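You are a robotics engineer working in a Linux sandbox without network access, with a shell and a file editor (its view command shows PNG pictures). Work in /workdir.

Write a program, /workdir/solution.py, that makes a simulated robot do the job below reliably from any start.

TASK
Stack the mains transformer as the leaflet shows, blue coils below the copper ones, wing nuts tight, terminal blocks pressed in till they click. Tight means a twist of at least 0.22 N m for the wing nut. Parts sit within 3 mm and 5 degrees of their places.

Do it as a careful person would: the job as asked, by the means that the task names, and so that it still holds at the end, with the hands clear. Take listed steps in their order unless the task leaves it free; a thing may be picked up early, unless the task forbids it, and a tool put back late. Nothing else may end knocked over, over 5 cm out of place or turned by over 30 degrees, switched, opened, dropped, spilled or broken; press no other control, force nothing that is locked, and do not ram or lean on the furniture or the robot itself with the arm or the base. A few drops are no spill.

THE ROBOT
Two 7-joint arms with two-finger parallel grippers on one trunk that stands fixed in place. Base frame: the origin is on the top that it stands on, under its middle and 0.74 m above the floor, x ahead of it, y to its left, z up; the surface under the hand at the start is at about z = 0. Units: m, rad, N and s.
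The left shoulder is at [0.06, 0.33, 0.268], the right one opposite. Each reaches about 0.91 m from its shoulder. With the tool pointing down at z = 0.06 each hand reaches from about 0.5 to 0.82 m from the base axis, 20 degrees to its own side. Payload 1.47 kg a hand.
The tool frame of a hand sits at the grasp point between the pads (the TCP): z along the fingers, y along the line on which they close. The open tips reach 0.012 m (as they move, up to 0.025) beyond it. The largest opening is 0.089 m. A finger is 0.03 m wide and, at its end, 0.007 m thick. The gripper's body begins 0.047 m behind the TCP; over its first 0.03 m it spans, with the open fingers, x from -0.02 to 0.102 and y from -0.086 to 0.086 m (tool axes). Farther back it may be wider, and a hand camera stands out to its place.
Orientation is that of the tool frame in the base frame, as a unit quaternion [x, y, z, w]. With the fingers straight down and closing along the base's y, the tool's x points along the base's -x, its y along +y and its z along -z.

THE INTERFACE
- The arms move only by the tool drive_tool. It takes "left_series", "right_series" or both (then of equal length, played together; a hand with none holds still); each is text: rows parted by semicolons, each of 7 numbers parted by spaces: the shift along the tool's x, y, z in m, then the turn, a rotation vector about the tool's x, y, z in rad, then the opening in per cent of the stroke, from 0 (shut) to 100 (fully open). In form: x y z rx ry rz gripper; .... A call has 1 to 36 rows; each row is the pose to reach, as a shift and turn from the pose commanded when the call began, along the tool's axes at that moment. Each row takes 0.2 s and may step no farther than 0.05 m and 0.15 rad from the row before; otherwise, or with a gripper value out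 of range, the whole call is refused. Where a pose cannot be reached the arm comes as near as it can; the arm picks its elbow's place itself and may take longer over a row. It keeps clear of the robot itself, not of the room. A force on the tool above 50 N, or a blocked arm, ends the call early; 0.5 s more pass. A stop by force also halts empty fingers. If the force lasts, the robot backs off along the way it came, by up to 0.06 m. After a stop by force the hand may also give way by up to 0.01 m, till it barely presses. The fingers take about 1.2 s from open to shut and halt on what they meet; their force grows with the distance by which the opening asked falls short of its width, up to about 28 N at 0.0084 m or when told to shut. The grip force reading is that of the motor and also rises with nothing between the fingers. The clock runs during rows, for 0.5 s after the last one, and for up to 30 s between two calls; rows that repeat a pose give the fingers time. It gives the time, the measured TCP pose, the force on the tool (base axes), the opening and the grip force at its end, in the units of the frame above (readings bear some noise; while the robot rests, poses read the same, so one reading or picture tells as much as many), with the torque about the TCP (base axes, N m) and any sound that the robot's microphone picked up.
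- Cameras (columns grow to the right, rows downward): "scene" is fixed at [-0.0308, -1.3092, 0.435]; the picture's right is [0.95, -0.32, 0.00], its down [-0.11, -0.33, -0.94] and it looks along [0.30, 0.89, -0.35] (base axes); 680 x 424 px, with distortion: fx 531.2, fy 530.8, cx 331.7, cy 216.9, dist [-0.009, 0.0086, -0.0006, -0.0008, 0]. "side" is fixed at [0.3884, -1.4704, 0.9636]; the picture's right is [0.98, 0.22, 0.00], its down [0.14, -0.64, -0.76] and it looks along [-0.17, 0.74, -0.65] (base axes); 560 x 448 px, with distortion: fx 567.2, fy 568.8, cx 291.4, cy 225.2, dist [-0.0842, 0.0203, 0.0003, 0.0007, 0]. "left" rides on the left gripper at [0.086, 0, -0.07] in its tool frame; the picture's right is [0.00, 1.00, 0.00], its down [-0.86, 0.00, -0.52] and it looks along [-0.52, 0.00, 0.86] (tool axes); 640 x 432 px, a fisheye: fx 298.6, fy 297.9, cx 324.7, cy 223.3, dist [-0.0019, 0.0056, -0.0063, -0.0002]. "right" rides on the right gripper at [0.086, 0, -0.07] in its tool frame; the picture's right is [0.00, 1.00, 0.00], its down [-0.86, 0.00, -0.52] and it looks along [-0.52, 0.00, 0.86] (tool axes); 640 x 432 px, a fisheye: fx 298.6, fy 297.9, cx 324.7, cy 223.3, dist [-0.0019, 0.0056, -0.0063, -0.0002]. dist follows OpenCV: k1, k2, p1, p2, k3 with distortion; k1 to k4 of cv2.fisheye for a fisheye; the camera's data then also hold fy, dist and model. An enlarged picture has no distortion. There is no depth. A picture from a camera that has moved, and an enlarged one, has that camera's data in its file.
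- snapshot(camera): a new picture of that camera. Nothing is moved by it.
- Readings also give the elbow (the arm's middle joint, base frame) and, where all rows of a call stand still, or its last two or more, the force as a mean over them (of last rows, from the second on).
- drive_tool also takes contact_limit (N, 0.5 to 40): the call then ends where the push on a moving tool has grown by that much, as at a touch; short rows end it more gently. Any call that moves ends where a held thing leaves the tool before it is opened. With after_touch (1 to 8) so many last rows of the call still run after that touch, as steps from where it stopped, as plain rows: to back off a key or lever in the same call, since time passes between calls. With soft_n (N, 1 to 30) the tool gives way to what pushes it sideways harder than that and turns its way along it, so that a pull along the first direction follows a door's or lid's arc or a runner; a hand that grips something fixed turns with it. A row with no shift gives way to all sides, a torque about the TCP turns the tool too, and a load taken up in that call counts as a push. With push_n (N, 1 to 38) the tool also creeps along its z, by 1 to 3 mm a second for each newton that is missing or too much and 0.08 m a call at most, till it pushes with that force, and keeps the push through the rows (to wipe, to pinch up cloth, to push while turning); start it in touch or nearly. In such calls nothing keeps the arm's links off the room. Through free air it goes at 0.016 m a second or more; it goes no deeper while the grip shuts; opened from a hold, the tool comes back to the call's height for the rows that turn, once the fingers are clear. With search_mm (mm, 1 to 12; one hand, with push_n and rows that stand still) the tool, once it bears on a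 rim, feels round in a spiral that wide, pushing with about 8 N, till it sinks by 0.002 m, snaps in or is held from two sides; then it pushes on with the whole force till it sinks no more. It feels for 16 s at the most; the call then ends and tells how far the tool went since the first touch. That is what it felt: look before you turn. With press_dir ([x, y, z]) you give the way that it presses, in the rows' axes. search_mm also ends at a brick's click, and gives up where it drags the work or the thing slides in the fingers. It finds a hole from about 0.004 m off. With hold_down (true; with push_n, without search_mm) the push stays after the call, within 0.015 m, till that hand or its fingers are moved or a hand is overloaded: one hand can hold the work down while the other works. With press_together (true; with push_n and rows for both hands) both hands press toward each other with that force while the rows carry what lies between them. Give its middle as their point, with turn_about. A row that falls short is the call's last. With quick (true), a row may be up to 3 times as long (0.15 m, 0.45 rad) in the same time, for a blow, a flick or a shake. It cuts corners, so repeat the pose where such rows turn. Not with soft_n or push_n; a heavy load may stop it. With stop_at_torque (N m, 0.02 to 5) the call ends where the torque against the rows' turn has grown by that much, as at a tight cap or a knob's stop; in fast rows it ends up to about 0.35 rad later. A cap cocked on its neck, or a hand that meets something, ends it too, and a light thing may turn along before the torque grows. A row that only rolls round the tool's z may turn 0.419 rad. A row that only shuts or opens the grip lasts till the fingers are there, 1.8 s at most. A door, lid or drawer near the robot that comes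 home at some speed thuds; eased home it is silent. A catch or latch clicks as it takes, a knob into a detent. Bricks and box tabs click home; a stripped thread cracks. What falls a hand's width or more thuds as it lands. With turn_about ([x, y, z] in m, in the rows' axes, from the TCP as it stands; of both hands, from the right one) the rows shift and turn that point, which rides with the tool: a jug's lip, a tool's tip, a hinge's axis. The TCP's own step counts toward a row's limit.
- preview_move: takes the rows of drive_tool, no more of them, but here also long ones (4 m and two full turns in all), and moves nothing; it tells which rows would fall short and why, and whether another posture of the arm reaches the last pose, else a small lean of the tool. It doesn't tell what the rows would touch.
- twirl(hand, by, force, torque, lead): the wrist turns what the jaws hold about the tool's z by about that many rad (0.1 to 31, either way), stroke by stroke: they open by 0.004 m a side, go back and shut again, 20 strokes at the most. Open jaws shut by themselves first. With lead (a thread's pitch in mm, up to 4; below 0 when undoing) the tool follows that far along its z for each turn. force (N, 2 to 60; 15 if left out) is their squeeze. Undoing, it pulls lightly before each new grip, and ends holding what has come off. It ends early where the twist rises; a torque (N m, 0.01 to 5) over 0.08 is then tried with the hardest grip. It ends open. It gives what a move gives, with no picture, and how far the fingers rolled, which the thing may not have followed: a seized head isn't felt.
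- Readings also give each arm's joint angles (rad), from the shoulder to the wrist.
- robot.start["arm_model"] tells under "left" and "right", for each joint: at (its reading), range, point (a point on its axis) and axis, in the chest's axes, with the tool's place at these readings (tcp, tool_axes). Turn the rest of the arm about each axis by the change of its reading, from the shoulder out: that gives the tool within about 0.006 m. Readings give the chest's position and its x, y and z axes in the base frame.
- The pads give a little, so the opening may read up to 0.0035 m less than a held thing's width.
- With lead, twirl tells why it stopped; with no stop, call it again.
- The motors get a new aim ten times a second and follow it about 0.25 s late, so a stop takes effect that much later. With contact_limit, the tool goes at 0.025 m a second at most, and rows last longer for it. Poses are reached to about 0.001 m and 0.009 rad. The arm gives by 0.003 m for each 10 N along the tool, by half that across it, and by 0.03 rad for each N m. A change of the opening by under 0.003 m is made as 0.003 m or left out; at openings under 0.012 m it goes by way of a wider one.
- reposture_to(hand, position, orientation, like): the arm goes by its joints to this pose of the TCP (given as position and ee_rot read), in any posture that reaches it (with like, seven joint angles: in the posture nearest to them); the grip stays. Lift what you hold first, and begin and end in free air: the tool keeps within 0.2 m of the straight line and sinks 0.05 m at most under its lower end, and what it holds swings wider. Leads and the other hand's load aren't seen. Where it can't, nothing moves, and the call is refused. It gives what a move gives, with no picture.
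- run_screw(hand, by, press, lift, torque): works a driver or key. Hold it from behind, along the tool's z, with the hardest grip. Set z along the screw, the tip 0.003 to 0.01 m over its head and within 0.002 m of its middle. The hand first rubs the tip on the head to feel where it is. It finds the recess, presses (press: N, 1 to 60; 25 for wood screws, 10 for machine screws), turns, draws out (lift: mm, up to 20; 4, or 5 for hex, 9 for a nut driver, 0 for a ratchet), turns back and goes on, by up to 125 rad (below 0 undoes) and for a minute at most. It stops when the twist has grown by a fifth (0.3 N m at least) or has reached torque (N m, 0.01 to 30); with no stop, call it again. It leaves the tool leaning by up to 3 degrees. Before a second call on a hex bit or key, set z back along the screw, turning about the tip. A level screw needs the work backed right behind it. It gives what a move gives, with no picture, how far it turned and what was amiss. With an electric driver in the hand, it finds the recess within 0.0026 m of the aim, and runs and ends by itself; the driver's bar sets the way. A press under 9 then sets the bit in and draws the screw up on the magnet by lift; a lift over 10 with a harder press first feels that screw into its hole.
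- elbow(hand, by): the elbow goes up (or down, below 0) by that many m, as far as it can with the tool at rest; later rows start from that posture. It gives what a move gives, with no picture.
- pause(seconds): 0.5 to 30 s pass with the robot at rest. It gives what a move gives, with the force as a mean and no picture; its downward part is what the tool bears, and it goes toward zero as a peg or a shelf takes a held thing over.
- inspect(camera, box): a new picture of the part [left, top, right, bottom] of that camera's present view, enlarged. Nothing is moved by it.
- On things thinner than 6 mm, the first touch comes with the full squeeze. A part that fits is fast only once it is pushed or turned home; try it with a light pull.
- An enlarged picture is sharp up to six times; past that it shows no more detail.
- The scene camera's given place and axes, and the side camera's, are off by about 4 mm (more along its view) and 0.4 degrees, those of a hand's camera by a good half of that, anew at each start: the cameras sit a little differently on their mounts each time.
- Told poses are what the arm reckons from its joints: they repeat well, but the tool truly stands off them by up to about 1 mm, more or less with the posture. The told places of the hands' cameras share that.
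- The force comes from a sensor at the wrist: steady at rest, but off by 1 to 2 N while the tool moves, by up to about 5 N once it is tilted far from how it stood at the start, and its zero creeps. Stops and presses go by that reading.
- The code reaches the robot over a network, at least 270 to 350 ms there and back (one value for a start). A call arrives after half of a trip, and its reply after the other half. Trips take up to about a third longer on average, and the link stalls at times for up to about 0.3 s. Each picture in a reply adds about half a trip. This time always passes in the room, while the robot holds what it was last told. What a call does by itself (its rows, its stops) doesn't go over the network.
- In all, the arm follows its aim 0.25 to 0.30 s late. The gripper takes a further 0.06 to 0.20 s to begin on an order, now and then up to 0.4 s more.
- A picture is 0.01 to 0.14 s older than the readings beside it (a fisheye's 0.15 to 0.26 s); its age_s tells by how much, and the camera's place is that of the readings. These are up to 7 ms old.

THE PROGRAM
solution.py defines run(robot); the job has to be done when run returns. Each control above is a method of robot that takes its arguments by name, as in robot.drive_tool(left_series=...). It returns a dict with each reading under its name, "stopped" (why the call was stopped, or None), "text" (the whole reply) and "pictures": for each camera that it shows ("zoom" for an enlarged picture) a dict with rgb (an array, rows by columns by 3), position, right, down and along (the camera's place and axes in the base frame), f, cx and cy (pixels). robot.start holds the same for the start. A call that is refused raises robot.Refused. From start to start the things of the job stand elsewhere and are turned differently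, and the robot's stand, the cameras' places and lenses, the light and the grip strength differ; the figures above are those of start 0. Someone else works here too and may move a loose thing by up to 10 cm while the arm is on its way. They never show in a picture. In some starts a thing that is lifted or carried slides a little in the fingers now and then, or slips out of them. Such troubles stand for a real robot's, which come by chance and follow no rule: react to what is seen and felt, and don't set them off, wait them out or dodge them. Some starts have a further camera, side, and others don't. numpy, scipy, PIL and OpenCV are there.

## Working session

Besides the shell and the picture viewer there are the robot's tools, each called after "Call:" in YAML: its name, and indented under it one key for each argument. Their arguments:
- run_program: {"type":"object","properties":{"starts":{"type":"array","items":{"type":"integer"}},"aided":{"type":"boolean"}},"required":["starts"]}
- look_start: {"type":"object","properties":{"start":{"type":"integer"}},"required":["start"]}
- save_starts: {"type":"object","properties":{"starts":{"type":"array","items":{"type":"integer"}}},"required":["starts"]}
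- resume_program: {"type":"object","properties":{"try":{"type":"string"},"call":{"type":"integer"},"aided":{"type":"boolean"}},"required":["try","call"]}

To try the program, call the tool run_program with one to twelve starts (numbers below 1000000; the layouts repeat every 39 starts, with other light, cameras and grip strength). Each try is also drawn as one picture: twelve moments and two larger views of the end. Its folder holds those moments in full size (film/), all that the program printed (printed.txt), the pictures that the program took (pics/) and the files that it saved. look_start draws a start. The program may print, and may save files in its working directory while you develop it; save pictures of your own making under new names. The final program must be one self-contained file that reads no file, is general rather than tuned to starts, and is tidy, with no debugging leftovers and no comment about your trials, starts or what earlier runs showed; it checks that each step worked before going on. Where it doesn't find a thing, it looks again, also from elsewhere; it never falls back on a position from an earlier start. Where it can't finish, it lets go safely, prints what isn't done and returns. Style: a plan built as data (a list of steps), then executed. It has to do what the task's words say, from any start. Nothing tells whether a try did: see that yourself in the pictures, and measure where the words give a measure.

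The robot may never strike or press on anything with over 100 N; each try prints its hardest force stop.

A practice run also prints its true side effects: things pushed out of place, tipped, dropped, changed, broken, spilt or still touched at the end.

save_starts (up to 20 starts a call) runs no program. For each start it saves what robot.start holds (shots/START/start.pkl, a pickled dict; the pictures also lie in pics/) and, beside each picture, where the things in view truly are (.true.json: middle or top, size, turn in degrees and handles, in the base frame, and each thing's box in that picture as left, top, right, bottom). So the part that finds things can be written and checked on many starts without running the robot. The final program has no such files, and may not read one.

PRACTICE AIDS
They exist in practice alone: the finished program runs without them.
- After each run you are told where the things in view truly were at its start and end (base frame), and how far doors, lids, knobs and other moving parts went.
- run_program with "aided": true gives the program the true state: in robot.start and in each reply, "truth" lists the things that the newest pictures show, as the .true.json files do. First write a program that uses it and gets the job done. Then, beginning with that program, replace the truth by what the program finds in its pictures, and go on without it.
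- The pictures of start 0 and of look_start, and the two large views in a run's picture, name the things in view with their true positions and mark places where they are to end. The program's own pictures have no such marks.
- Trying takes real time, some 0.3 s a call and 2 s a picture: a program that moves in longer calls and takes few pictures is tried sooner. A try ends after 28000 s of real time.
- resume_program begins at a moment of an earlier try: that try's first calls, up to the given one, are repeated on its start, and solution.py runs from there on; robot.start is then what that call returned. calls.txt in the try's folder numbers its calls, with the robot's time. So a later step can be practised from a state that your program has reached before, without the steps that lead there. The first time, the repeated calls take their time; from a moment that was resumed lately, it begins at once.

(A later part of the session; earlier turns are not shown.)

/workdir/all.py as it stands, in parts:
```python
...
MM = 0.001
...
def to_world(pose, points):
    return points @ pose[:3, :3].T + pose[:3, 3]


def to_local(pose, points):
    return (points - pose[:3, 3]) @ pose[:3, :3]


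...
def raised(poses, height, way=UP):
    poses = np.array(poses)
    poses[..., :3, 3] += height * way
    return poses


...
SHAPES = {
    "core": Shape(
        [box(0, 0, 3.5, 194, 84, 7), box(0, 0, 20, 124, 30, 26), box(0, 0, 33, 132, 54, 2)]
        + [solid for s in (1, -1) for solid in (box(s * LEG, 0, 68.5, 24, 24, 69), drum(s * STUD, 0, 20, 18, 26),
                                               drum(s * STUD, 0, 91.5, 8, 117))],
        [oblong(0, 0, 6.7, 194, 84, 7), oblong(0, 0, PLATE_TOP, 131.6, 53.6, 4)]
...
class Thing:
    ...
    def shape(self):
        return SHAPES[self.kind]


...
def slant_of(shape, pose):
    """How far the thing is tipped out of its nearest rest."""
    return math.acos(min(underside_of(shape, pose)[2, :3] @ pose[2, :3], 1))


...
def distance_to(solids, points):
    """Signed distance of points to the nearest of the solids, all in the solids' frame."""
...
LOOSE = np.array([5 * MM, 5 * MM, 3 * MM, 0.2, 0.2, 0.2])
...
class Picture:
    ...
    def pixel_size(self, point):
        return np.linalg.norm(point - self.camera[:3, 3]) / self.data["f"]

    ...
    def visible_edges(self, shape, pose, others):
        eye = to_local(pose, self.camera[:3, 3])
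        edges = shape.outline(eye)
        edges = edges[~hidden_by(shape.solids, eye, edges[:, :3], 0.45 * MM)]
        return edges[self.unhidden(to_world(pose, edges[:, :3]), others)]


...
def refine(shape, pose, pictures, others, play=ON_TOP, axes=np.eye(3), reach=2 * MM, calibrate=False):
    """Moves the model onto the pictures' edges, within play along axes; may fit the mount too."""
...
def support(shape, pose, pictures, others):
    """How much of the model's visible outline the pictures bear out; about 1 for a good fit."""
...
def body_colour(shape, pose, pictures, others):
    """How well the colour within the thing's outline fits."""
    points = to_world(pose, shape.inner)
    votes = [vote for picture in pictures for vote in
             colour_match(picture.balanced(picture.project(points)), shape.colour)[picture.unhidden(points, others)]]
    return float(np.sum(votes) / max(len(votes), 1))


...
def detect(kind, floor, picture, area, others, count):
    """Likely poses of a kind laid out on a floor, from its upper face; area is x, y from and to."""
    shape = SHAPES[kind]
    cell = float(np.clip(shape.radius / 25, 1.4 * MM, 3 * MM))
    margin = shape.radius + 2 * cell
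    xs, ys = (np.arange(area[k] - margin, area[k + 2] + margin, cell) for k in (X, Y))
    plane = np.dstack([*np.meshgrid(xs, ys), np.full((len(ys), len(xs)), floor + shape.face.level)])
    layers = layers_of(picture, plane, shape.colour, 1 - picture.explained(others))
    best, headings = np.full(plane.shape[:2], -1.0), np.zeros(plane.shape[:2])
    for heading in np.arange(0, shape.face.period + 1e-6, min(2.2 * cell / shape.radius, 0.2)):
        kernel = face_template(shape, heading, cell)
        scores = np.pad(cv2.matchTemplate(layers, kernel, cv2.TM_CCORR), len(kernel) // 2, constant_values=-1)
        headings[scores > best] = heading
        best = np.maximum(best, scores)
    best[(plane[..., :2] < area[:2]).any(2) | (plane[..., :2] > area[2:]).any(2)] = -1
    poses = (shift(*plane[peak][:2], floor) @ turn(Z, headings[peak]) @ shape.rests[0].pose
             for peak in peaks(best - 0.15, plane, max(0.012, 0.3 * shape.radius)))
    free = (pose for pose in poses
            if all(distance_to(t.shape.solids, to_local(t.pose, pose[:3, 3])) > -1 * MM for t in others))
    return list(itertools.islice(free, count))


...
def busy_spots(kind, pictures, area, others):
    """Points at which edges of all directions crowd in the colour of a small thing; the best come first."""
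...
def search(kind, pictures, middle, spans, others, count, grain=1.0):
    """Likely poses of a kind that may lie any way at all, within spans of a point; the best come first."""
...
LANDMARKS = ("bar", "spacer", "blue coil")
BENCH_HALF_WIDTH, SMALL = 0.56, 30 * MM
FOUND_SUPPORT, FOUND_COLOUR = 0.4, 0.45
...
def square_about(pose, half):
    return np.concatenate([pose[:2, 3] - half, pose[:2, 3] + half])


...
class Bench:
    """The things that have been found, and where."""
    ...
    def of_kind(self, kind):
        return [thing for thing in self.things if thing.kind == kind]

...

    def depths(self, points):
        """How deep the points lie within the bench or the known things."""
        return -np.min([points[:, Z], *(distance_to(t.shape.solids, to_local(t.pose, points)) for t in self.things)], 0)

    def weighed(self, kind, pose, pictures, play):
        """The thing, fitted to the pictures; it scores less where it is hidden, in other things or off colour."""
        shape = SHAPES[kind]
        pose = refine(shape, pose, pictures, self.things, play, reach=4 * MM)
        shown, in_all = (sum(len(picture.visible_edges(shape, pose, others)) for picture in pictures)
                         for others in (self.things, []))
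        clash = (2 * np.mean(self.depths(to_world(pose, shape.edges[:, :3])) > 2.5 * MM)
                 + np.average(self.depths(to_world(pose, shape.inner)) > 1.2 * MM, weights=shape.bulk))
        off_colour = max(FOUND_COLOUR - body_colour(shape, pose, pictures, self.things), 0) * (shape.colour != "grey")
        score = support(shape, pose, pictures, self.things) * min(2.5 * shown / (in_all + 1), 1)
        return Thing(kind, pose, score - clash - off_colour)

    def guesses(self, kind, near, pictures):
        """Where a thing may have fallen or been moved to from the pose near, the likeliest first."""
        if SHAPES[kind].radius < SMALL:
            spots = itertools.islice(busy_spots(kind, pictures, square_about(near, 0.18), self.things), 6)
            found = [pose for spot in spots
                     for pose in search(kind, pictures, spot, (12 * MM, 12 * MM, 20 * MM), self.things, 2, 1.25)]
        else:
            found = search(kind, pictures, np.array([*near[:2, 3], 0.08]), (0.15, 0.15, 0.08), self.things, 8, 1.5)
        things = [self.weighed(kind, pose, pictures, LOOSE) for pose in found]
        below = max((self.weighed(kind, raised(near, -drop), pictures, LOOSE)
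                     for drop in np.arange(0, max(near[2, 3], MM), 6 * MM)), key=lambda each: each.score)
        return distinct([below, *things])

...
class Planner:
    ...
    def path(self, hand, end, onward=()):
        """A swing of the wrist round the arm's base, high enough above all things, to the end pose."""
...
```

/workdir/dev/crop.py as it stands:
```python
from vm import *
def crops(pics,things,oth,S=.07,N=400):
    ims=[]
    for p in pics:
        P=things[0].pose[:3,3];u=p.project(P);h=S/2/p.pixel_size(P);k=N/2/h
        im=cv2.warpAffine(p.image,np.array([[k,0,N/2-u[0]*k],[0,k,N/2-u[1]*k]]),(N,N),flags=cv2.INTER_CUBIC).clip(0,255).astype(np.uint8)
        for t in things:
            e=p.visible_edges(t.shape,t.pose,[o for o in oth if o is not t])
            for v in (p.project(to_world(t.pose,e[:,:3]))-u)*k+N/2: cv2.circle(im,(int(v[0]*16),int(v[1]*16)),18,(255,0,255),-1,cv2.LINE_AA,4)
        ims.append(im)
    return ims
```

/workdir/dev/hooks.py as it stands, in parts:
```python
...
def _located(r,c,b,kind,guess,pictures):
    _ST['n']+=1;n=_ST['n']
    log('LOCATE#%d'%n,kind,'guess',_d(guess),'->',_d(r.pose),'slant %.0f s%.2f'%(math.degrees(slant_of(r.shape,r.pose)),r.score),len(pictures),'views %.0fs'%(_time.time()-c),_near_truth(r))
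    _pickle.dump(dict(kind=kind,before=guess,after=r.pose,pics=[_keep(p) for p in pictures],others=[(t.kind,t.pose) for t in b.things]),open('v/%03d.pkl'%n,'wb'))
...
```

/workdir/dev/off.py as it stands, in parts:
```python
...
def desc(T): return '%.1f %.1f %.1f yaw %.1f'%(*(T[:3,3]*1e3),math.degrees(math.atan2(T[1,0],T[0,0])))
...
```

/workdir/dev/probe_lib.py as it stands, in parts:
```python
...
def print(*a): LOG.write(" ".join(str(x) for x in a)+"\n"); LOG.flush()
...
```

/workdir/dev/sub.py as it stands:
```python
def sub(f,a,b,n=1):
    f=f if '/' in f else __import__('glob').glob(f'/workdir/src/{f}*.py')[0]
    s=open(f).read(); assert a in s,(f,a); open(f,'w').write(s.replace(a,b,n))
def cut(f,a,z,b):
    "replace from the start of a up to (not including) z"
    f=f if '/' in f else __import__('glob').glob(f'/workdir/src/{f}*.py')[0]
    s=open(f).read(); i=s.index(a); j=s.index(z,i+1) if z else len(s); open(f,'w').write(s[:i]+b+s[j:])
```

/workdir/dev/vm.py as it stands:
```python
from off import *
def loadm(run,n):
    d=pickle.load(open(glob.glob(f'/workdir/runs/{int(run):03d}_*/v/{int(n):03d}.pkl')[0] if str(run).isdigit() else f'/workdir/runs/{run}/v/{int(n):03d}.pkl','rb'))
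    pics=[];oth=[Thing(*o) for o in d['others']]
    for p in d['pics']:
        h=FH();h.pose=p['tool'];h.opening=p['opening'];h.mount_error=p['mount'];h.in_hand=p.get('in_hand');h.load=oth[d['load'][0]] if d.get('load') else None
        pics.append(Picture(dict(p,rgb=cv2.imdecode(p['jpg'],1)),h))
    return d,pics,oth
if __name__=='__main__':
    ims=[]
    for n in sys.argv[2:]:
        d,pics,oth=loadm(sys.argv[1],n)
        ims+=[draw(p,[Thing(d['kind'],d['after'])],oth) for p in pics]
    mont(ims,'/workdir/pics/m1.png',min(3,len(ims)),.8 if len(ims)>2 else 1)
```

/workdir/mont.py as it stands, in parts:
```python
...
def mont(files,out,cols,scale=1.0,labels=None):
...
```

View /workdir/pics/m1.png

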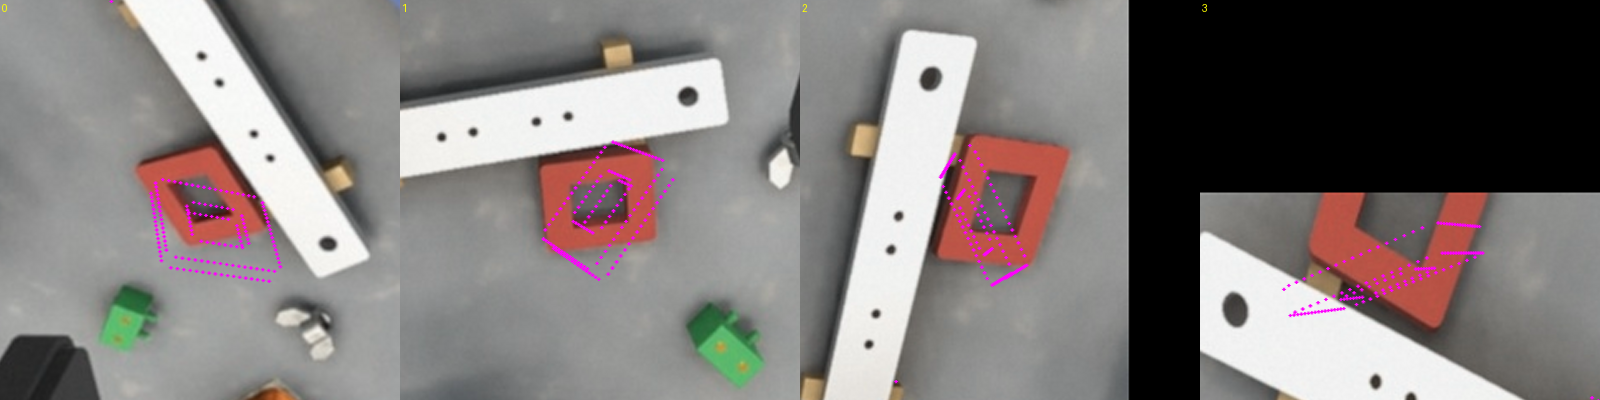

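```bash
cd /workdir && python3 - <<'EOF'
import sys;sys.path.append('dev')
from sub import *
sub('e','SMALL = 0.56, 30 * MM','SMALL = 0.56, 40 * MM')
sub('e','square_about(near, 0.18), self.things), 6)','square_about(near, 0.2), self.things), 6)')
EOF
OMP_NUM_THREADS=1 timeout 575 python3 dev/t39.py spacer "blue coil" "copper coil" 2>&1 | cut -c1-120
```

```text
35.8#24 blue coil    27s z15 *1:1.08 -1.35
35.8#28 blue coil    30s z15 *0:1.06 -0.60 -0.87
37.0#8 spacer       32s z3 *1:1.08 -0.56 -0.65 *21:-0.89
37.12#15 blue coil    19s z14 *1:1.08 -1.20
37.13#28 blue coil    34s z14 *2:1.08 -1.75
37.2#21 blue coil    29s z14 *1:1.05 -1.65
37.2#36 spacer       31s z3 *1:1.08 *53:0.16 -0.02 -0.74
37.2#47 copper coil  28s z14 *1:1.09 -0.74
37.2#56 copper coil  27s z14 *3:0.74 -0.18
37.4#8 spacer       30s z8 *1:1.07 0.44 -0.56
37.9#20 blue coil    29s z14 *2:1.04 -0.95
37.9#47 copper coil  23s z14 *2:1.07 0.21 0.13 -0.58 -0.86
38.12#3 spacer       32s z20 *1:0.99 0.86 0.52
38.12#32 spacer       34s z10 *1:1.05 -0.55
38.12#36 spacer       33s z10 *0:0.99 0.17
38.13#3 spacer       32s z3 *1:1.05 0.66 -0.62
38.13#9 spacer       32s z37 *2:0.81 0.74 *30:0.45 0.13
38.13#45 spacer       32s z3 *1:1.05 0.06 *25:0.01
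38.15#18 blue coil    29s z14 *0:1.05
38.15#22 blue coil    28s z14 *0:1.05
38.15#36 spacer       29s z13 *2:0.84 *24:-0.06 -1.29
38.16#26 spacer       31s z15 *0:0.96 0.64 -0.77
38.16#44 copper coil  33s z14 *6:0.82 0.32 -0.57
38.18#14 blue coil    29s z14 *2:1.04 -0.05
38.18#31 spacer       30s z20 *2:1.01 0.82
38.2#33 copper coil  28s z14 *1:1.09 -0.01 -0.72
38.4#28 spacer       32s z10 *2:0.91 *34:0.35 -0.95
38.4#31 spacer       31s z1000 0.91 0.58 0.40 0.11 -0.78
38.4#38 spacer       34s z1000 0.94 0.34 -0.95
38.4#43 spacer       32s z1000 0.75 0.55 0.40 -0.10 -0.80
38.4#47 spacer       33s z10 *1:0.94 0.30 -0.91
38.4#56 spacer       35s z1000 0.63 -0.37 -0.71
38.9#3 spacer       33s z20 0.44 *3:0.32 -0.68
38.9#6 spacer       32s z18 *1:0.94 0.50 *28:-1.18
38.9#18 spacer       32s z3 *17:0.41 0.17 -0.58 -1.22
```

```bash
cd /workdir && cat > dev/t40.py <<'EOF'
from crop import *
import multiprocessing as mp
def one(a):
    run,n,k=a.split(':');k=k.replace('_',' ')
    d,pics,oth=loadm(run,int(n));b=Bench();b.things=oth
    g=b.guesses(k,raised(d['before'],-.07),pics)
    for t in g[:2]: print(a,desc(t.pose),'%.2f'%t.score,'slant %.0f'%math.degrees(slant_of(t.shape,t.pose)))
    return [im for t in (g*2)[:2] for im in crops(pics[:3],[t],oth,.14,260)]
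mont(sum(mp.Pool(2).map(one,sys.argv[1:]),[]),'/workdir/pics/m1.png',6,1)
EOF
OMP_NUM_THREADS=1 python3 dev/t40.py 038_start12:3:spacer 038_start18:31:spacer 038_start9:3:spacer 038_start9:18:spacer
```

```text
038_start12:3:spacer 336.0 -96.4 21.0 yaw 1.2 0.99 slant 1
038_start12:3:spacer 251.8 -99.4 27.5 yaw 0.9 0.86 slant 7
038_start9:18:spacer 432.4 -148.8 17.5 yaw -147.1 0.41 slant 4
038_start9:18:spacer 456.2 18.7 19.5 yaw 82.4 0.17 slant 19
038_start18:31:spacer 299.9 113.5 21.9 yaw -94.1 1.01 slant 1
038_start18:31:spacer 382.3 108.4 28.1 yaw 176.2 0.82 slant 1
038_start9:3:spacer 431.3 -148.5 17.8 yaw -148.4 0.44 slant 5
038_start9:3:spacer 359.8 -55.1 22.0 yaw 82.8 0.32 slant 2
```

View /workdir/pics/m1.png

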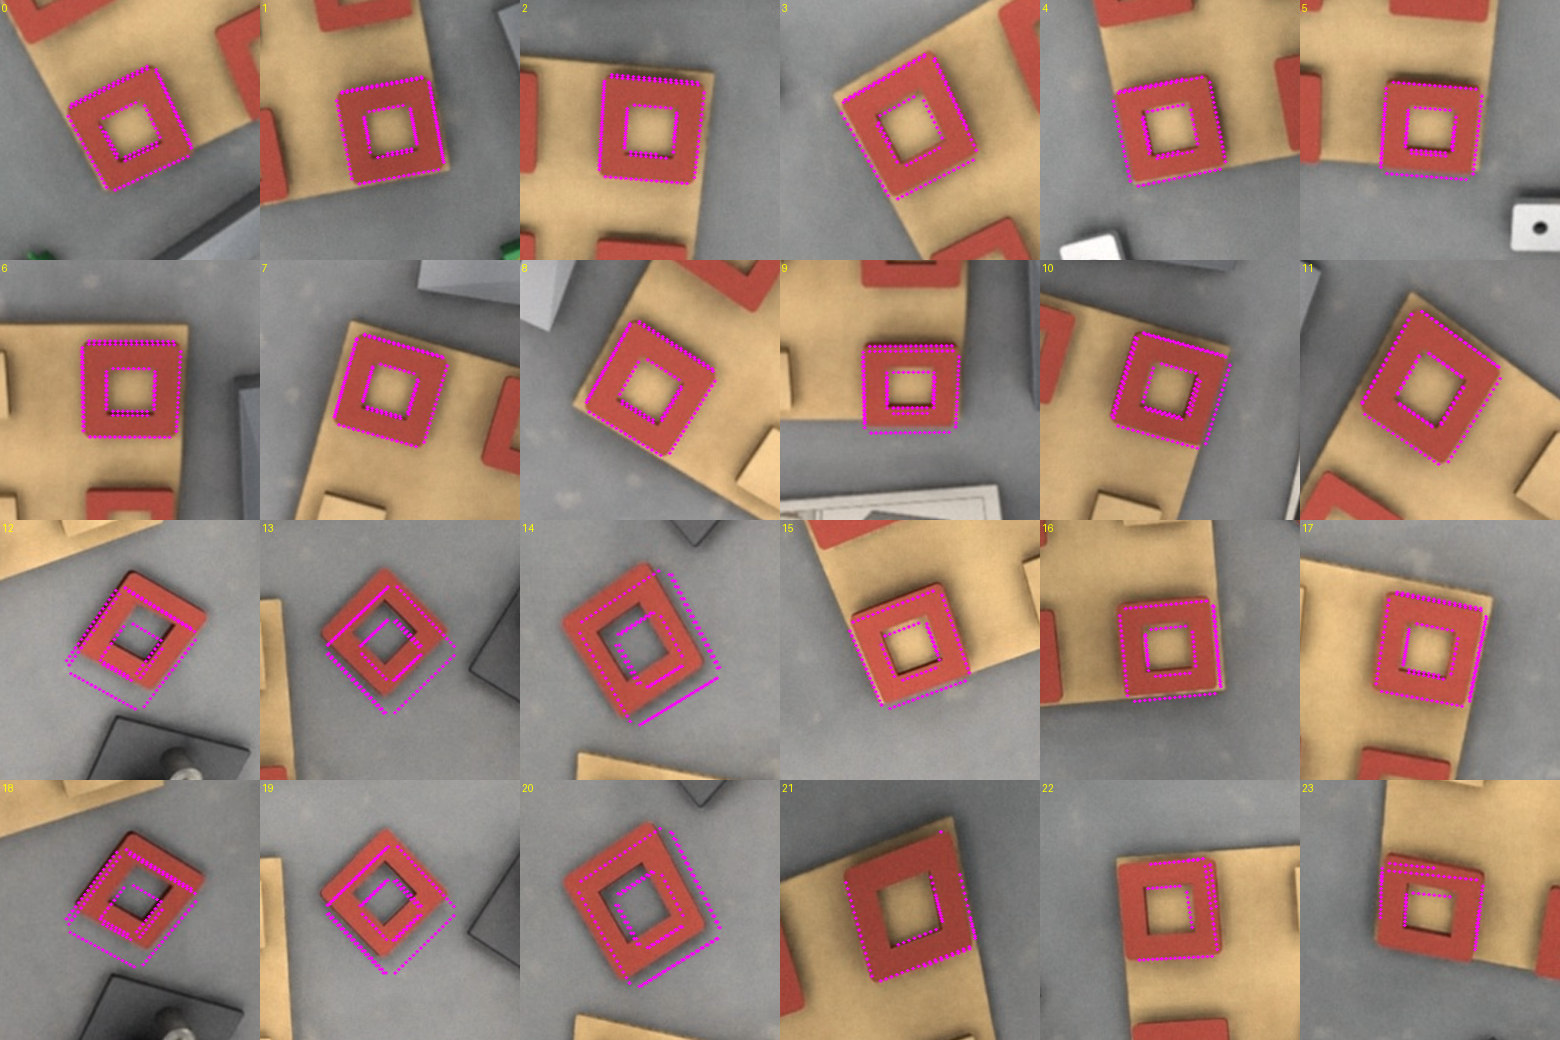

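```bash
cd /workdir && python3 - <<'EOF'
import sys;sys.path.append('dev')
from sub import *
sub('e','''        if SHAPES[kind].radius < SMALL:
            spots = itertools.islice(busy_spots(kind, pictures, square_about(near, 0.2), self.things), 6)
            found = [pose for spot in spots
                     for pose in search(kind, pictures, spot, (12 * MM, 12 * MM, 20 * MM), self.things, 2, 1.25)]
''','''        shape = SHAPES[kind]
        if shape.radius < SMALL:
            spots = busy_spots(kind, pictures, square_about(near, 0.2), self.things)
            found = [pose for spot in itertools.islice(spots, 6 if shape.colour == "grey" else 4)
                     for pose in search(kind, pictures, spot, [0.6 * shape.radius + 4 * MM] * 3, self.things, 2, 1.25)]
''')
sub('e','''                 + np.average(self.depths(to_world(pose, shape.inner)) > 1.2 * MM, weights=shape.bulk))
''','''                 + np.average(self.depths(to_world(pose, shape.inner)) > 1.2 * MM, weights=shape.bulk)
                 + any(np.linalg.norm((twin.pose - pose)[:3, 3]) < 11 * MM for twin in self.of_kind(kind)))
''')
EOF
OMP_NUM_THREADS=1 timeout 575 python3 dev/t39.py spacer nut 2>&1 | cut -c1-120
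```

```text
35.7#115 nut          45s z9 *0:0.81 0.40 0.22 0.17 -0.02
35.7#125 nut          46s z12 *1:0.80 0.34 0.25 *21:0.07
37.0#8 spacer       32s z3 *1:1.08 -0.56
37.2#36 spacer       31s z3 *1:1.08 -0.74
37.2#99 nut          42s z1000 0.34 0.32 0.08 -0.54
37.4#8 spacer       32s z8 *1:1.07 -0.56
38.0#98 nut          40s z8 *0:0.93 0.36 0.31 0.23 -0.14
38.12#3 spacer       33s z20 *1:0.99
38.12#32 spacer       34s z10 *1:1.05
38.12#36 spacer       33s z10 *0:0.99 0.29
38.12#90 nut          45s z18 *2:0.87 0.42 0.39 0.37 0.20 0.14
38.13#3 spacer       32s z3 *1:1.05 -0.62
38.13#9 spacer       32s z37 *2:0.83 0.72 -1.12
38.13#45 spacer       31s z3 *2:1.05 *25:0.01
38.15#36 spacer       31s z13 *1:1.05 -1.29
38.15#101 nut          36s z17 *0:0.76 0.37 0.23 0.23 -0.34 -0.57
38.16#26 spacer       31s z15 *0:0.96 -0.77
38.18#31 spacer       32s z20 *2:1.01
38.18#94 nut          43s z1000 0.26 0.23 0.01 -0.13 -0.32
38.4#28 spacer       33s z10 *2:0.94 -0.95
38.4#31 spacer       33s z1000 1.02 0.75 0.11 -0.55
38.4#38 spacer       33s z1000 0.94 -0.95
38.4#43 spacer       33s z1000 1.02 -0.10 -0.34 -0.77
38.4#47 spacer       34s z10 *2:0.95 -0.91
38.4#56 spacer       36s z1000 0.56 -0.75 -1.24
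38.9#3 spacer       33s z20 0.25
38.9#6 spacer       31s z18 *1:0.94 0.26 *28:-1.18
38.9#18 spacer       32s z3 *2:0.73 -1.22
```

```bash
cd /workdir && grep -v -E '\] +\. ' runs/038_start9/log.txt | grep -E "CALIB|SEARCH|LOCATE|TROUBLE|LEG" | head -20 | cut -c1-170; cat > /tmp/t.py <<'EOF'
import sys;sys.path.append('/workdir/dev')
from crop import *
d,pics,oth=loadm('038_start9',3);b=Bench();b.things=oth;k='spacer'
for spot in itertools.islice(busy_spots(k,pics,square_about(d['before'],.2),oth),4):
    print(spot*1e3)
    for pose in search(k,pics,spot,[.025]*3,oth,2,1.25):
        t=b.weighed(k,pose,pics,LOOSE);print('   ',desc(pose),'->',desc(t.pose),'%.2f'%t.score,['%.2f'%support(t.shape,t.pose,[p],oth) for p in pics])
EOF
python3 /tmp/t.py
```

```text
[35 90 129s] CALIBRATED right True [-2.26 -2.21  1.66  0.69 -1.81 -4.42]
[51 124 145s] CALIBRATED left True [ 0.31  1.17 -3.75 -2.77  9.17 -5.5 ]
[51 124 385s] LEG spacer (446.6 -64.4 20.0 y82.4 t0.0) right w50 (446.6 -64.4 40.6 h-8 l0) -> (401.1 -261.5 57.6 h46 l0) last 1.7s
[71 194 403s] TROUBLE in swing : the spacer slipped from the fingers
[89 230 417s] SEARCH#3 spacer [ 435.4  -166.92   80.  ] 4 views
[103 280 517s] LOCATE#4 spacer guess (358.8 -55.6 25.1 y-7.5 t2.0) -> (361.5 -54.0 20.0 y-7.5 t0.0) slant 0 s1.06 4 views 6s None
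[103 280 521s] LEG spacer (361.5 -54.0 20.0 y-7.5 t0.0) right w62 (364.5 -47.8 41.9 h60 l-15) -> (305.7 -165.0 24.9 h30 l-15) stop 3.6s
[114 319 536s] TROUBLE in take : the spacer slipped from the fingers
[130 355 555s] SEARCH#6 spacer [360.49 -58.57  80.  ] 4 views
[142 398 611s] LOCATE#7 spacer guess (383.5 -70.6 14.4 y166.5 t12.7) -> (383.0 -70.6 17.8 y-13.7 t13.4) slant 13 s0.98 4 views 12s None
[142 398 618s] LEG spacer (383.0 -70.6 17.8 y-13.7 t13.4) right w50 (388.6 -69.5 41.3 h76 l-10) -> (242.2 14.8 26.8 h60 l-15) stop 7.2s
[163 453 640s] LEG spacer (240.4 12.0 3.0 y-29.5 t0.0) right w50 (240.4 11.9 23.6 h61 l0) -> (400.7 -262.0 56.6 h46 l-0) last 1.4s
[189 507 670s] LEG spacer (364.7 -52.1 20.0 y82.5 t0.0) right w50 (364.7 -52.1 40.6 h82 l0) -> (348.3 -316.9 57.1 h-134 l-0) last 2.2s
[199 534 680s] TROUBLE in take : the spacer is not where it was
[216 570 694s] SEARCH#18 spacer [364.66 -52.12  80.  ] 4 views
[228 612 755s] LOCATE#19 spacer guess (441.8 -150.5 0.7 y-146.4 t2.0) -> (440.9 -149.8 3.0 y123.5 t0.0) slant 0 s0.99 4 views 17s None
[228 612 757s] LEG spacer (440.9 -149.8 3.0 y123.5 t0.0) right w50 (440.9 -149.8 23.6 h33 l-0) -> (348.4 -316.9 57.6 h-134 l-0) last 2.7s
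[260 700 798s] LEG blue coil (142.4 -68.8 14.0 y59.3 t0.0) right w50 (142.4 -68.8 23.6 h-31 l0) -> (400.6 -261.6 63.7 h46 l0) last 1.9s
[287 757 827s] LEG blue coil (259.6 153.2 14.0 y76.3 t0.0) right w50 (259.6 153.2 23.6 h76 l-0) -> (348.4 -316.5 63.1 h-134 l-0) last 1.1s
[318 828 866s] LEG spacer (457.6 18.5 20.0 y82.3 t0.0) right w50 (457.6 18.5 38.4 h82 l0) -> (400.8 -261.8 89.0 h46 l-0) last 0.4s
[ 442.6  -135.92   10.  ]
    440.6 -150.0 3.0 yaw 32.6 -> 441.8 -150.3 -0.6 yaw 33.4 -0.43 ['1.08', '1.06', '1.06', '1.09']
    440.6 -148.0 10.1 yaw 32.6 -> 441.9 -150.2 0.0 yaw 33.6 0.07 ['1.07', '1.06', '1.07', '1.08']
[ 438.4  -161.12   10.  ]
    440.4 -149.0 3.0 yaw 32.6 -> 441.8 -150.3 -0.6 yaw 33.4 -0.43 ['1.08', '1.06', '1.06', '1.09']
    440.4 -149.0 10.1 yaw 32.6 -> 441.9 -150.2 0.3 yaw 33.6 0.25 ['1.06', '1.07', '1.07', '1.08']
[ 418.8  -144.32   10.  ]
    441.0 -150.4 3.0 yaw 32.6 -> 441.8 -150.3 -0.6 yaw 33.4 -0.43 ['1.08', '1.06', '1.06', '1.09']
    439.0 -148.3 10.1 yaw 32.6 -> 441.8 -150.3 -0.4 yaw 33.5 -0.36 ['1.08', '1.06', '1.06', '1.09']
[ 462.2  -152.72   10.  ]
    442.0 -150.7 3.0 yaw 32.6 -> 441.8 -150.3 -0.5 yaw 33.5 -0.43 ['1.08', '1.06', '1.06', '1.09']
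    440.0 -148.7 10.1 yaw 32.6 -> 441.9 -150.3 0.0 yaw 33.6 0.08 ['1.07', '1.06', '1.07', '1.08']
```

```bash
cd /workdir && python3 - <<'EOF'
import sys;sys.path.append('dev')
from sub import *
cut('e','    def depths(self','    def guesses(','''    def clash(self, shape, pose):
        """How much of a thing would lie within the bench or the known things."""
        def depths(points):
            gaps = [distance_to(thing.shape.solids, to_local(thing.pose, points)) for thing in self.things]
            return -np.min([points[:, Z], *gaps], 0)

        return (2 * np.mean(depths(to_world(pose, shape.edges[:, :3])) > 2.5 * MM)
                + np.average(depths(to_world(pose, shape.inner)) > 1.2 * MM, weights=shape.bulk))

    def weighed(self, kind, pose, pictures, play):
        """The thing, fitted to the pictures; it scores less where it is hidden, in other things or off colour."""
        shape = SHAPES[kind]
        pose = refine(shape, pose, pictures, self.things, play, reach=4 * MM)
        shown, in_all = (sum(len(picture.visible_edges(shape, pose, others)) for picture in pictures)
                         for others in (self.things, []))
        clash = min(self.clash(shape, raised(pose, doubt)) for doubt in (0, 5 * pictures[0].pixel_size(pose[:3, 3])))
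        known = any(np.linalg.norm((twin.pose - pose)[:3, 3]) < 11 * MM for twin in self.of_kind(kind))
        off_colour = max(FOUND_COLOUR - body_colour(shape, pose, pictures, self.things), 0) * (shape.colour != "grey")
        score = support(shape, pose, pictures, self.things) * min(2.5 * shown / (in_all + 1), 1)
        return Thing(kind, pose, score - clash - known - off_colour)

''')
EOF
python3 /tmp/t.py | head -4;  OMP_NUM_THREADS=1 timeout 575 python3 dev/t39.py sleeve yoke bar washer 038_start9 2>&1 | cut -c1-120
```

```text
[ 442.6  -135.92   10.  ]
    440.6 -150.0 3.0 yaw 32.6 -> 441.8 -150.3 -0.6 yaw 33.4 1.07 ['1.08', '1.06', '1.06', '1.09']
    440.6 -148.0 10.1 yaw 32.6 -> 441.9 -150.2 0.0 yaw 33.6 1.07 ['1.07', '1.06', '1.07', '1.08']
[ 438.4  -161.12   10.  ]
35.3#71 washer       21s z1000 0.54 0.22 0.13 0.13 0.01 -0.02
35.6#71 washer       19s z1000 1.15 0.53 0.49 0.45 0.33 0.33
35.7#75 washer       23s z1000 0.61 0.51 0.43 0.39 0.36 0.33
37.11#76 sleeve        9s z8 *0:1.09 0.37 0.33 0.33 0.25 0.23
37.12#93 bar           8s z4 *1:1.10 0.22 *23:0.07 *26:-0.89
37.12#97 bar          12s z149 0.31 0.29 0.24 0.23 0.11 0.04
37.13#90 sleeve        9s z8 *1:1.02 0.39 0.07 0.01 -0.00 -1.54
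37.15#43 yoke          8s z12 *4:0.89 *26:0.36 *27:0.32 *50:0.30
37.9#111 sleeve        5s z7 *3:1.09 0.23 0.10 *26:0.10 0.03 *23:-1.15
38.13#80 sleeve        9s z80 0.44 0.36 0.17 0.16 0.07 0.07
38.18#63 sleeve        9s z81 0.58 0.53 0.31 0.27 0.22 0.20
38.9#3 spacer       32s z20 1.07
38.9#6 spacer       31s z18 1.07 *3:1.00 *28:-0.56
38.9#18 spacer       31s z3 *3:1.06 -0.58
```

```bash
cd /workdir && grep -n -E "LEG|TROUBLE|preview|REFUSED|withdraw" runs/038_start16/log.txt | tail -42 | cut -c1-230; tail -30 runs/038_start16/log.txt | head -12 | cut -c1-220
```

```text
65:[90 252 408s] LEG spacer (270.8 226.1 20.0 y78.8 t0.0) right w50 (270.8 226.1 40.6 h79 l0) -> (319.5 86.0 57.6 h89 l0) last 1.3s
89:[119 325 450s] LEG spacer (188.5 241.4 20.0 y79.1 t0.0) right w50 (193.2 240.5 41.6 h-11 l-15) -> (442.4 72.1 24.6 h60 l-15) stop 13.0s
108:[138 365 469s] LEG spacer (440.2 68.6 3.0 y149.8 t0.0) left w50 (440.2 68.6 23.6 h-30 l0) -> (316.6 9.9 57.2 h-91 l-0) last 1.3s
132:[167 430 510s] LEG blue coil (531.2 315.1 14.0 y43.3 t0.0) left w50 (531.2 315.1 23.6 h133 l-0) -> (318.0 85.4 63.7 h89 l0) last 0.4s
157:[196 486 551s] LEG blue coil (280.1 422.4 14.0 y46.7 t0.0) left w50 (282.6 420.0 26.9 h137 l15) -> (316.8 13.0 66.5 h-91 l15) last 1.8s
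181:[224 562 590s] LEG spacer (286.2 308.0 20.0 y79.3 t0.0) right w50 (286.2 308.0 38.4 h79 l0) -> (317.9 85.3 89.1 h89 l0) last 0.3s
197:[245 603 606s] TROUBLE in swing : the spacer slipped from the fingers
213:[273 676 685s] LEG spacer (303.7 238.9 15.0 y-7.8 t26.3) right w50 (312.7 237.5 33.6 h-8 l-26) -> (318.6 86.1 91.3 h89 l0) last 0.8s
238:[302 737 726s] LEG spacer (204.1 323.5 20.0 y79.6 t0.0) left w50 (215.0 321.5 43.2 h-10 l-30) -> (431.1 328.0 26.2 h-0 l-30) stop 7.9s
258:[323 782 744s] LEG spacer (420.0 328.9 3.0 y90.1 t0.0) left w50 (420.0 328.9 23.6 h0 l0) -> (316.6 10.1 91.3 h-91 l-0) last 0.7s
279:[348 834 799s] LEG copper coil (40.6 -104.8 14.0 y36.7 t0.0) left w66 (51.7 -107.8 41.0 h165 l45) -> (151.1 -189.0 41.0 h-165 l45) stop 28.2s
288:[357 864 807s] TROUBLE in take : the copper coil slipped from the fingers
293:[363 878 814s]   preview: left hand would fall short: row 22, 23 ( ... ther arm; short by 0.014 m and 0.052 rad; no clear posture reaches the last pose from here; it does with the tool turned by [-0.157, -0.209, 0.0] rad about
294:[364 878 815s]   preview: left hand would fall short: row 10, 11,  ... stretched; short by 0.05 m and 0.035 rad; no clear posture reaches the last pose from here; it does with the tool turned by [-0.157, -0.209, 0.0] rad about
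300:[369 886 817s]   preview: left hand would fall short: row 3, 4 (ro ...  other arm; short by 0.011 m and 0.0 rad; no clear posture reaches the last pose from here; it does with the tool turned by [-0.157, -0.209, 0.0] rad about
301:[369 886 817s] TROUBLE in swing : the left arm finds no way there
324:[412 1019 911s] LEG copper coil (36.8 -109.3 14.0 y51.1 t0.0) left w64 (39.3 -110.0 29.4 h165 l45) -> (142.5 -192.7 29.4 h165 l45) stop 9.2s
342:[430 1080 930s] TROUBLE in swing : the copper coil slipped from the fingers
347:[432 1084 937s] TROUBLE in swing : the left arm finds no way there
351:[434 1089 944s] TROUBLE in swing : the left arm finds no way there
355:[436 1094 948s] TROUBLE in swing : the left arm finds no way there
359:[438 1099 953s] TROUBLE in swing : the left arm finds no way there
363:[440 1104 959s] TROUBLE in swing : the left arm finds no way there
367:[442 1109 964s] TROUBLE in swing : the left arm finds no way there
371:[444 1113 968s] TROUBLE in swing : the left arm finds no way there
375:[446 1118 973s] TROUBLE in swing : the left arm finds no way there
379:[448 1122 978s] TROUBLE in swing : the left arm finds no way there
383:[450 1128 982s] TROUBLE in swing : the left arm finds no way there
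388:[452 1133 986s] TROUBLE in swing : the left arm finds no way there
392:[454 1138 991s] TROUBLE in swing : the left arm finds no way there
396:[456 1143 998s] TROUBLE in swing : the left arm finds no way there
400:[458 1148 1005s] TROUBLE in swing : the left arm finds no way there
404:[460 1153 1014s] TROUBLE in swing : the left arm finds no way there
408:[462 1158 1022s] TROUBLE in swing : the left arm finds no way there
412:[464 1163 1026s] TROUBLE in swing : the left arm finds no way there
416:[466 1167 1034s] TROUBLE in swing : the left arm finds no way there
420:[468 1172 1040s] TROUBLE in swing : the left arm finds no way there
424:[470 1177 1045s] TROUBLE in swing : the left arm finds no way there
426:[470 1177 1045s] TROUBLE in seek : a copper coil is nowhere to be seen
427:[470 1177 1045s]  > withdraw
431:[472 1182 1049s] TROUBLE in swing : the left arm finds no way there
[460 1153 1011s]    . drive l 6  (146.7 -187.8 196.8 h165 l45) op 88.3 g0 F [-0.8, -1.0, -0.1] Tz -0.11 Q1.1,0.6,0.1,1.4,0.5,1.7,-2.3 e48  {'left hand out of reach, approached as far as the arm can': 'row 1 (row 1: the a
[460 1153 1014s] TROUBLE in swing : the left arm finds no way there
[460 1153 1017s]  > straighten
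[461 1157 1018s]    . drive l 2  (146.7 -187.8 196.8 h165 l45) op 88.3 g0 F [-0.7, -0.9, 0.0] Tz -0.1 Q1.1,0.6,0.1,1.4,0.5,1.7,-2.3 e48  {'left hand out of reach, approached as far as the arm can': 'row 1 (row 1: the arm
[462 1158 1018s]    . drive l 6  (146.7 -187.8 196.8 h165 l45) op 88.3 g0 F [-0.8, -0.9, -0.1] Tz -0.1 Q1.1,0.6,0.1,1.4,0.5,1.7,-2.3 e48  {'left hand out of reach, approached as far as the arm can': 'row 1 (row 1: the ar
[462 1158 1022s] TROUBLE in swing : the left arm finds no way there
[462 1158 1024s]  > straighten
[463 1162 1024s]    . drive l 2  (146.7 -187.8 196.8 h165 l45) op 88.3 g0 F [-0.8, -0.9, 0.0] Tz -0.1 Q1.1,0.6,0.1,1.4,0.5,1.7,-2.3 e48  {'left hand out of reach, approached as far as the arm can': 'row 1 (row 1: the arm
[464 1163 1025s]    . drive l 6  (146.7 -187.8 196.8 h165 l45) op 88.3 g0 F [-0.7, -0.9, -0.1] Tz -0.1 Q1.1,0.6,0.1,1.4,0.5,1.7,-2.3 e48  {'left hand out of reach, approached as far as the arm can': 'row 1 (row 1: the ar
[464 1163 1026s] TROUBLE in swing : the left arm finds no way there
[464 1163 1029s]  > straighten
[465 1166 1030s]    . drive l 2  (146.7 -187.8 196.8 h165 l45) op 88.3 g0 F [-0.7, -0.9, -0.1] Tz -0.1 Q1.1,0.6,0.1,1.4,0.5,1.7,-2.3 e48  {'left hand out of reach, approached as far as the arm can': 'row 1 (row 1: the ar
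```

```bash
cd /workdir && grep -h REFUSED runs/03[78]*/log.txt | cut -d']' -f2 | cut -c1-170 | sort | uniq -c | sort -rn | head; grep -c "> straighten" runs/03[78]*/log.txt | tr '\n' ' '; grep -h "TROUBLE" runs/03[78]*/log.txt | cut -d']' -f2 | sed -E 's/(blue coil|copper coil|spacer|sleeve|yoke|bar|washer|left|right)/X/' | sort | uniq -c | sort -rn | head -30
```

```text
      3  REFUSED reposture_to it found no way there; nothing moved
runs/037_start0/log.txt:9 runs/037_start10/log.txt:2 runs/037_start11/log.txt:3 runs/037_start12/log.txt:2 runs/037_start13/log.txt:0 runs/037_start14/log.txt:0 runs/037_start15/log.txt:0 runs/037_start2/log.txt:0 runs/037_start4/log.txt:0 runs/037_start9/log.txt:2 runs/038_start0/log.txt:1 runs/038_start12/log.txt:0 runs/038_start13/log.txt:0 runs/038_start15/log.txt:0 runs/038_start16/log.txt:23 runs/038_start17/log.txt:0 runs/038_start18/log.txt:1 runs/038_start2/log.txt:0 runs/038_start4/log.txt:0 runs/038_start9/log.txt:0      39  TROUBLE in swing : the X arm finds no way there
     18  TROUBLE in swing : the X slipped from the fingers
     13  TROUBLE in take : the terminal lies a little differently
     12  TROUBLE in take : the X slipped from the fingers
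      7  TROUBLE in take : the fingers did not close on the X
      5  TROUBLE in measure_load : the nut is not seen in the fingers
      4  TROUBLE in take : the X is not where it was
      4  TROUBLE in swing : the X arm met something on its way
      4  TROUBLE in seek : a X is nowhere to be seen
      4  TROUBLE in put : the X is not seen where it was put
      4  TROUBLE in deliver : the X is not seen where it was put
      3  TROUBLE in take : the nut is not where it was
      3  TROUBLE in measure_holder : the core is not seen where it was
      2  TROUBLE in take : the X lies a little differently
      2  TROUBLE in seek : a nut is nowhere to be seen
      1  TROUBLE in take : the nut lies a little differently
      1  TROUBLE in take : the fingers met something beside the terminal
      1  TROUBLE in take : the fingers did not close on the nut
      1  TROUBLE in swing : the nut slipped from the fingers
      1  TROUBLE in put : the nut stops short of its seat
      1  TROUBLE in put : the nut is not seen where it was put
      1  TROUBLE in measure_load : the X is not seen in the fingers
      1  TROUBLE in fit : the X did not get to its place
      1  TROUBLE in first_leg : no hand can take the nut to its place
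      1  TROUBLE in first_leg : no hand can take the X to its place
      1  TROUBLE in deliver : the nut cannot be set down
      1  TROUBLE in deliver : the X slipped from the fingers
```

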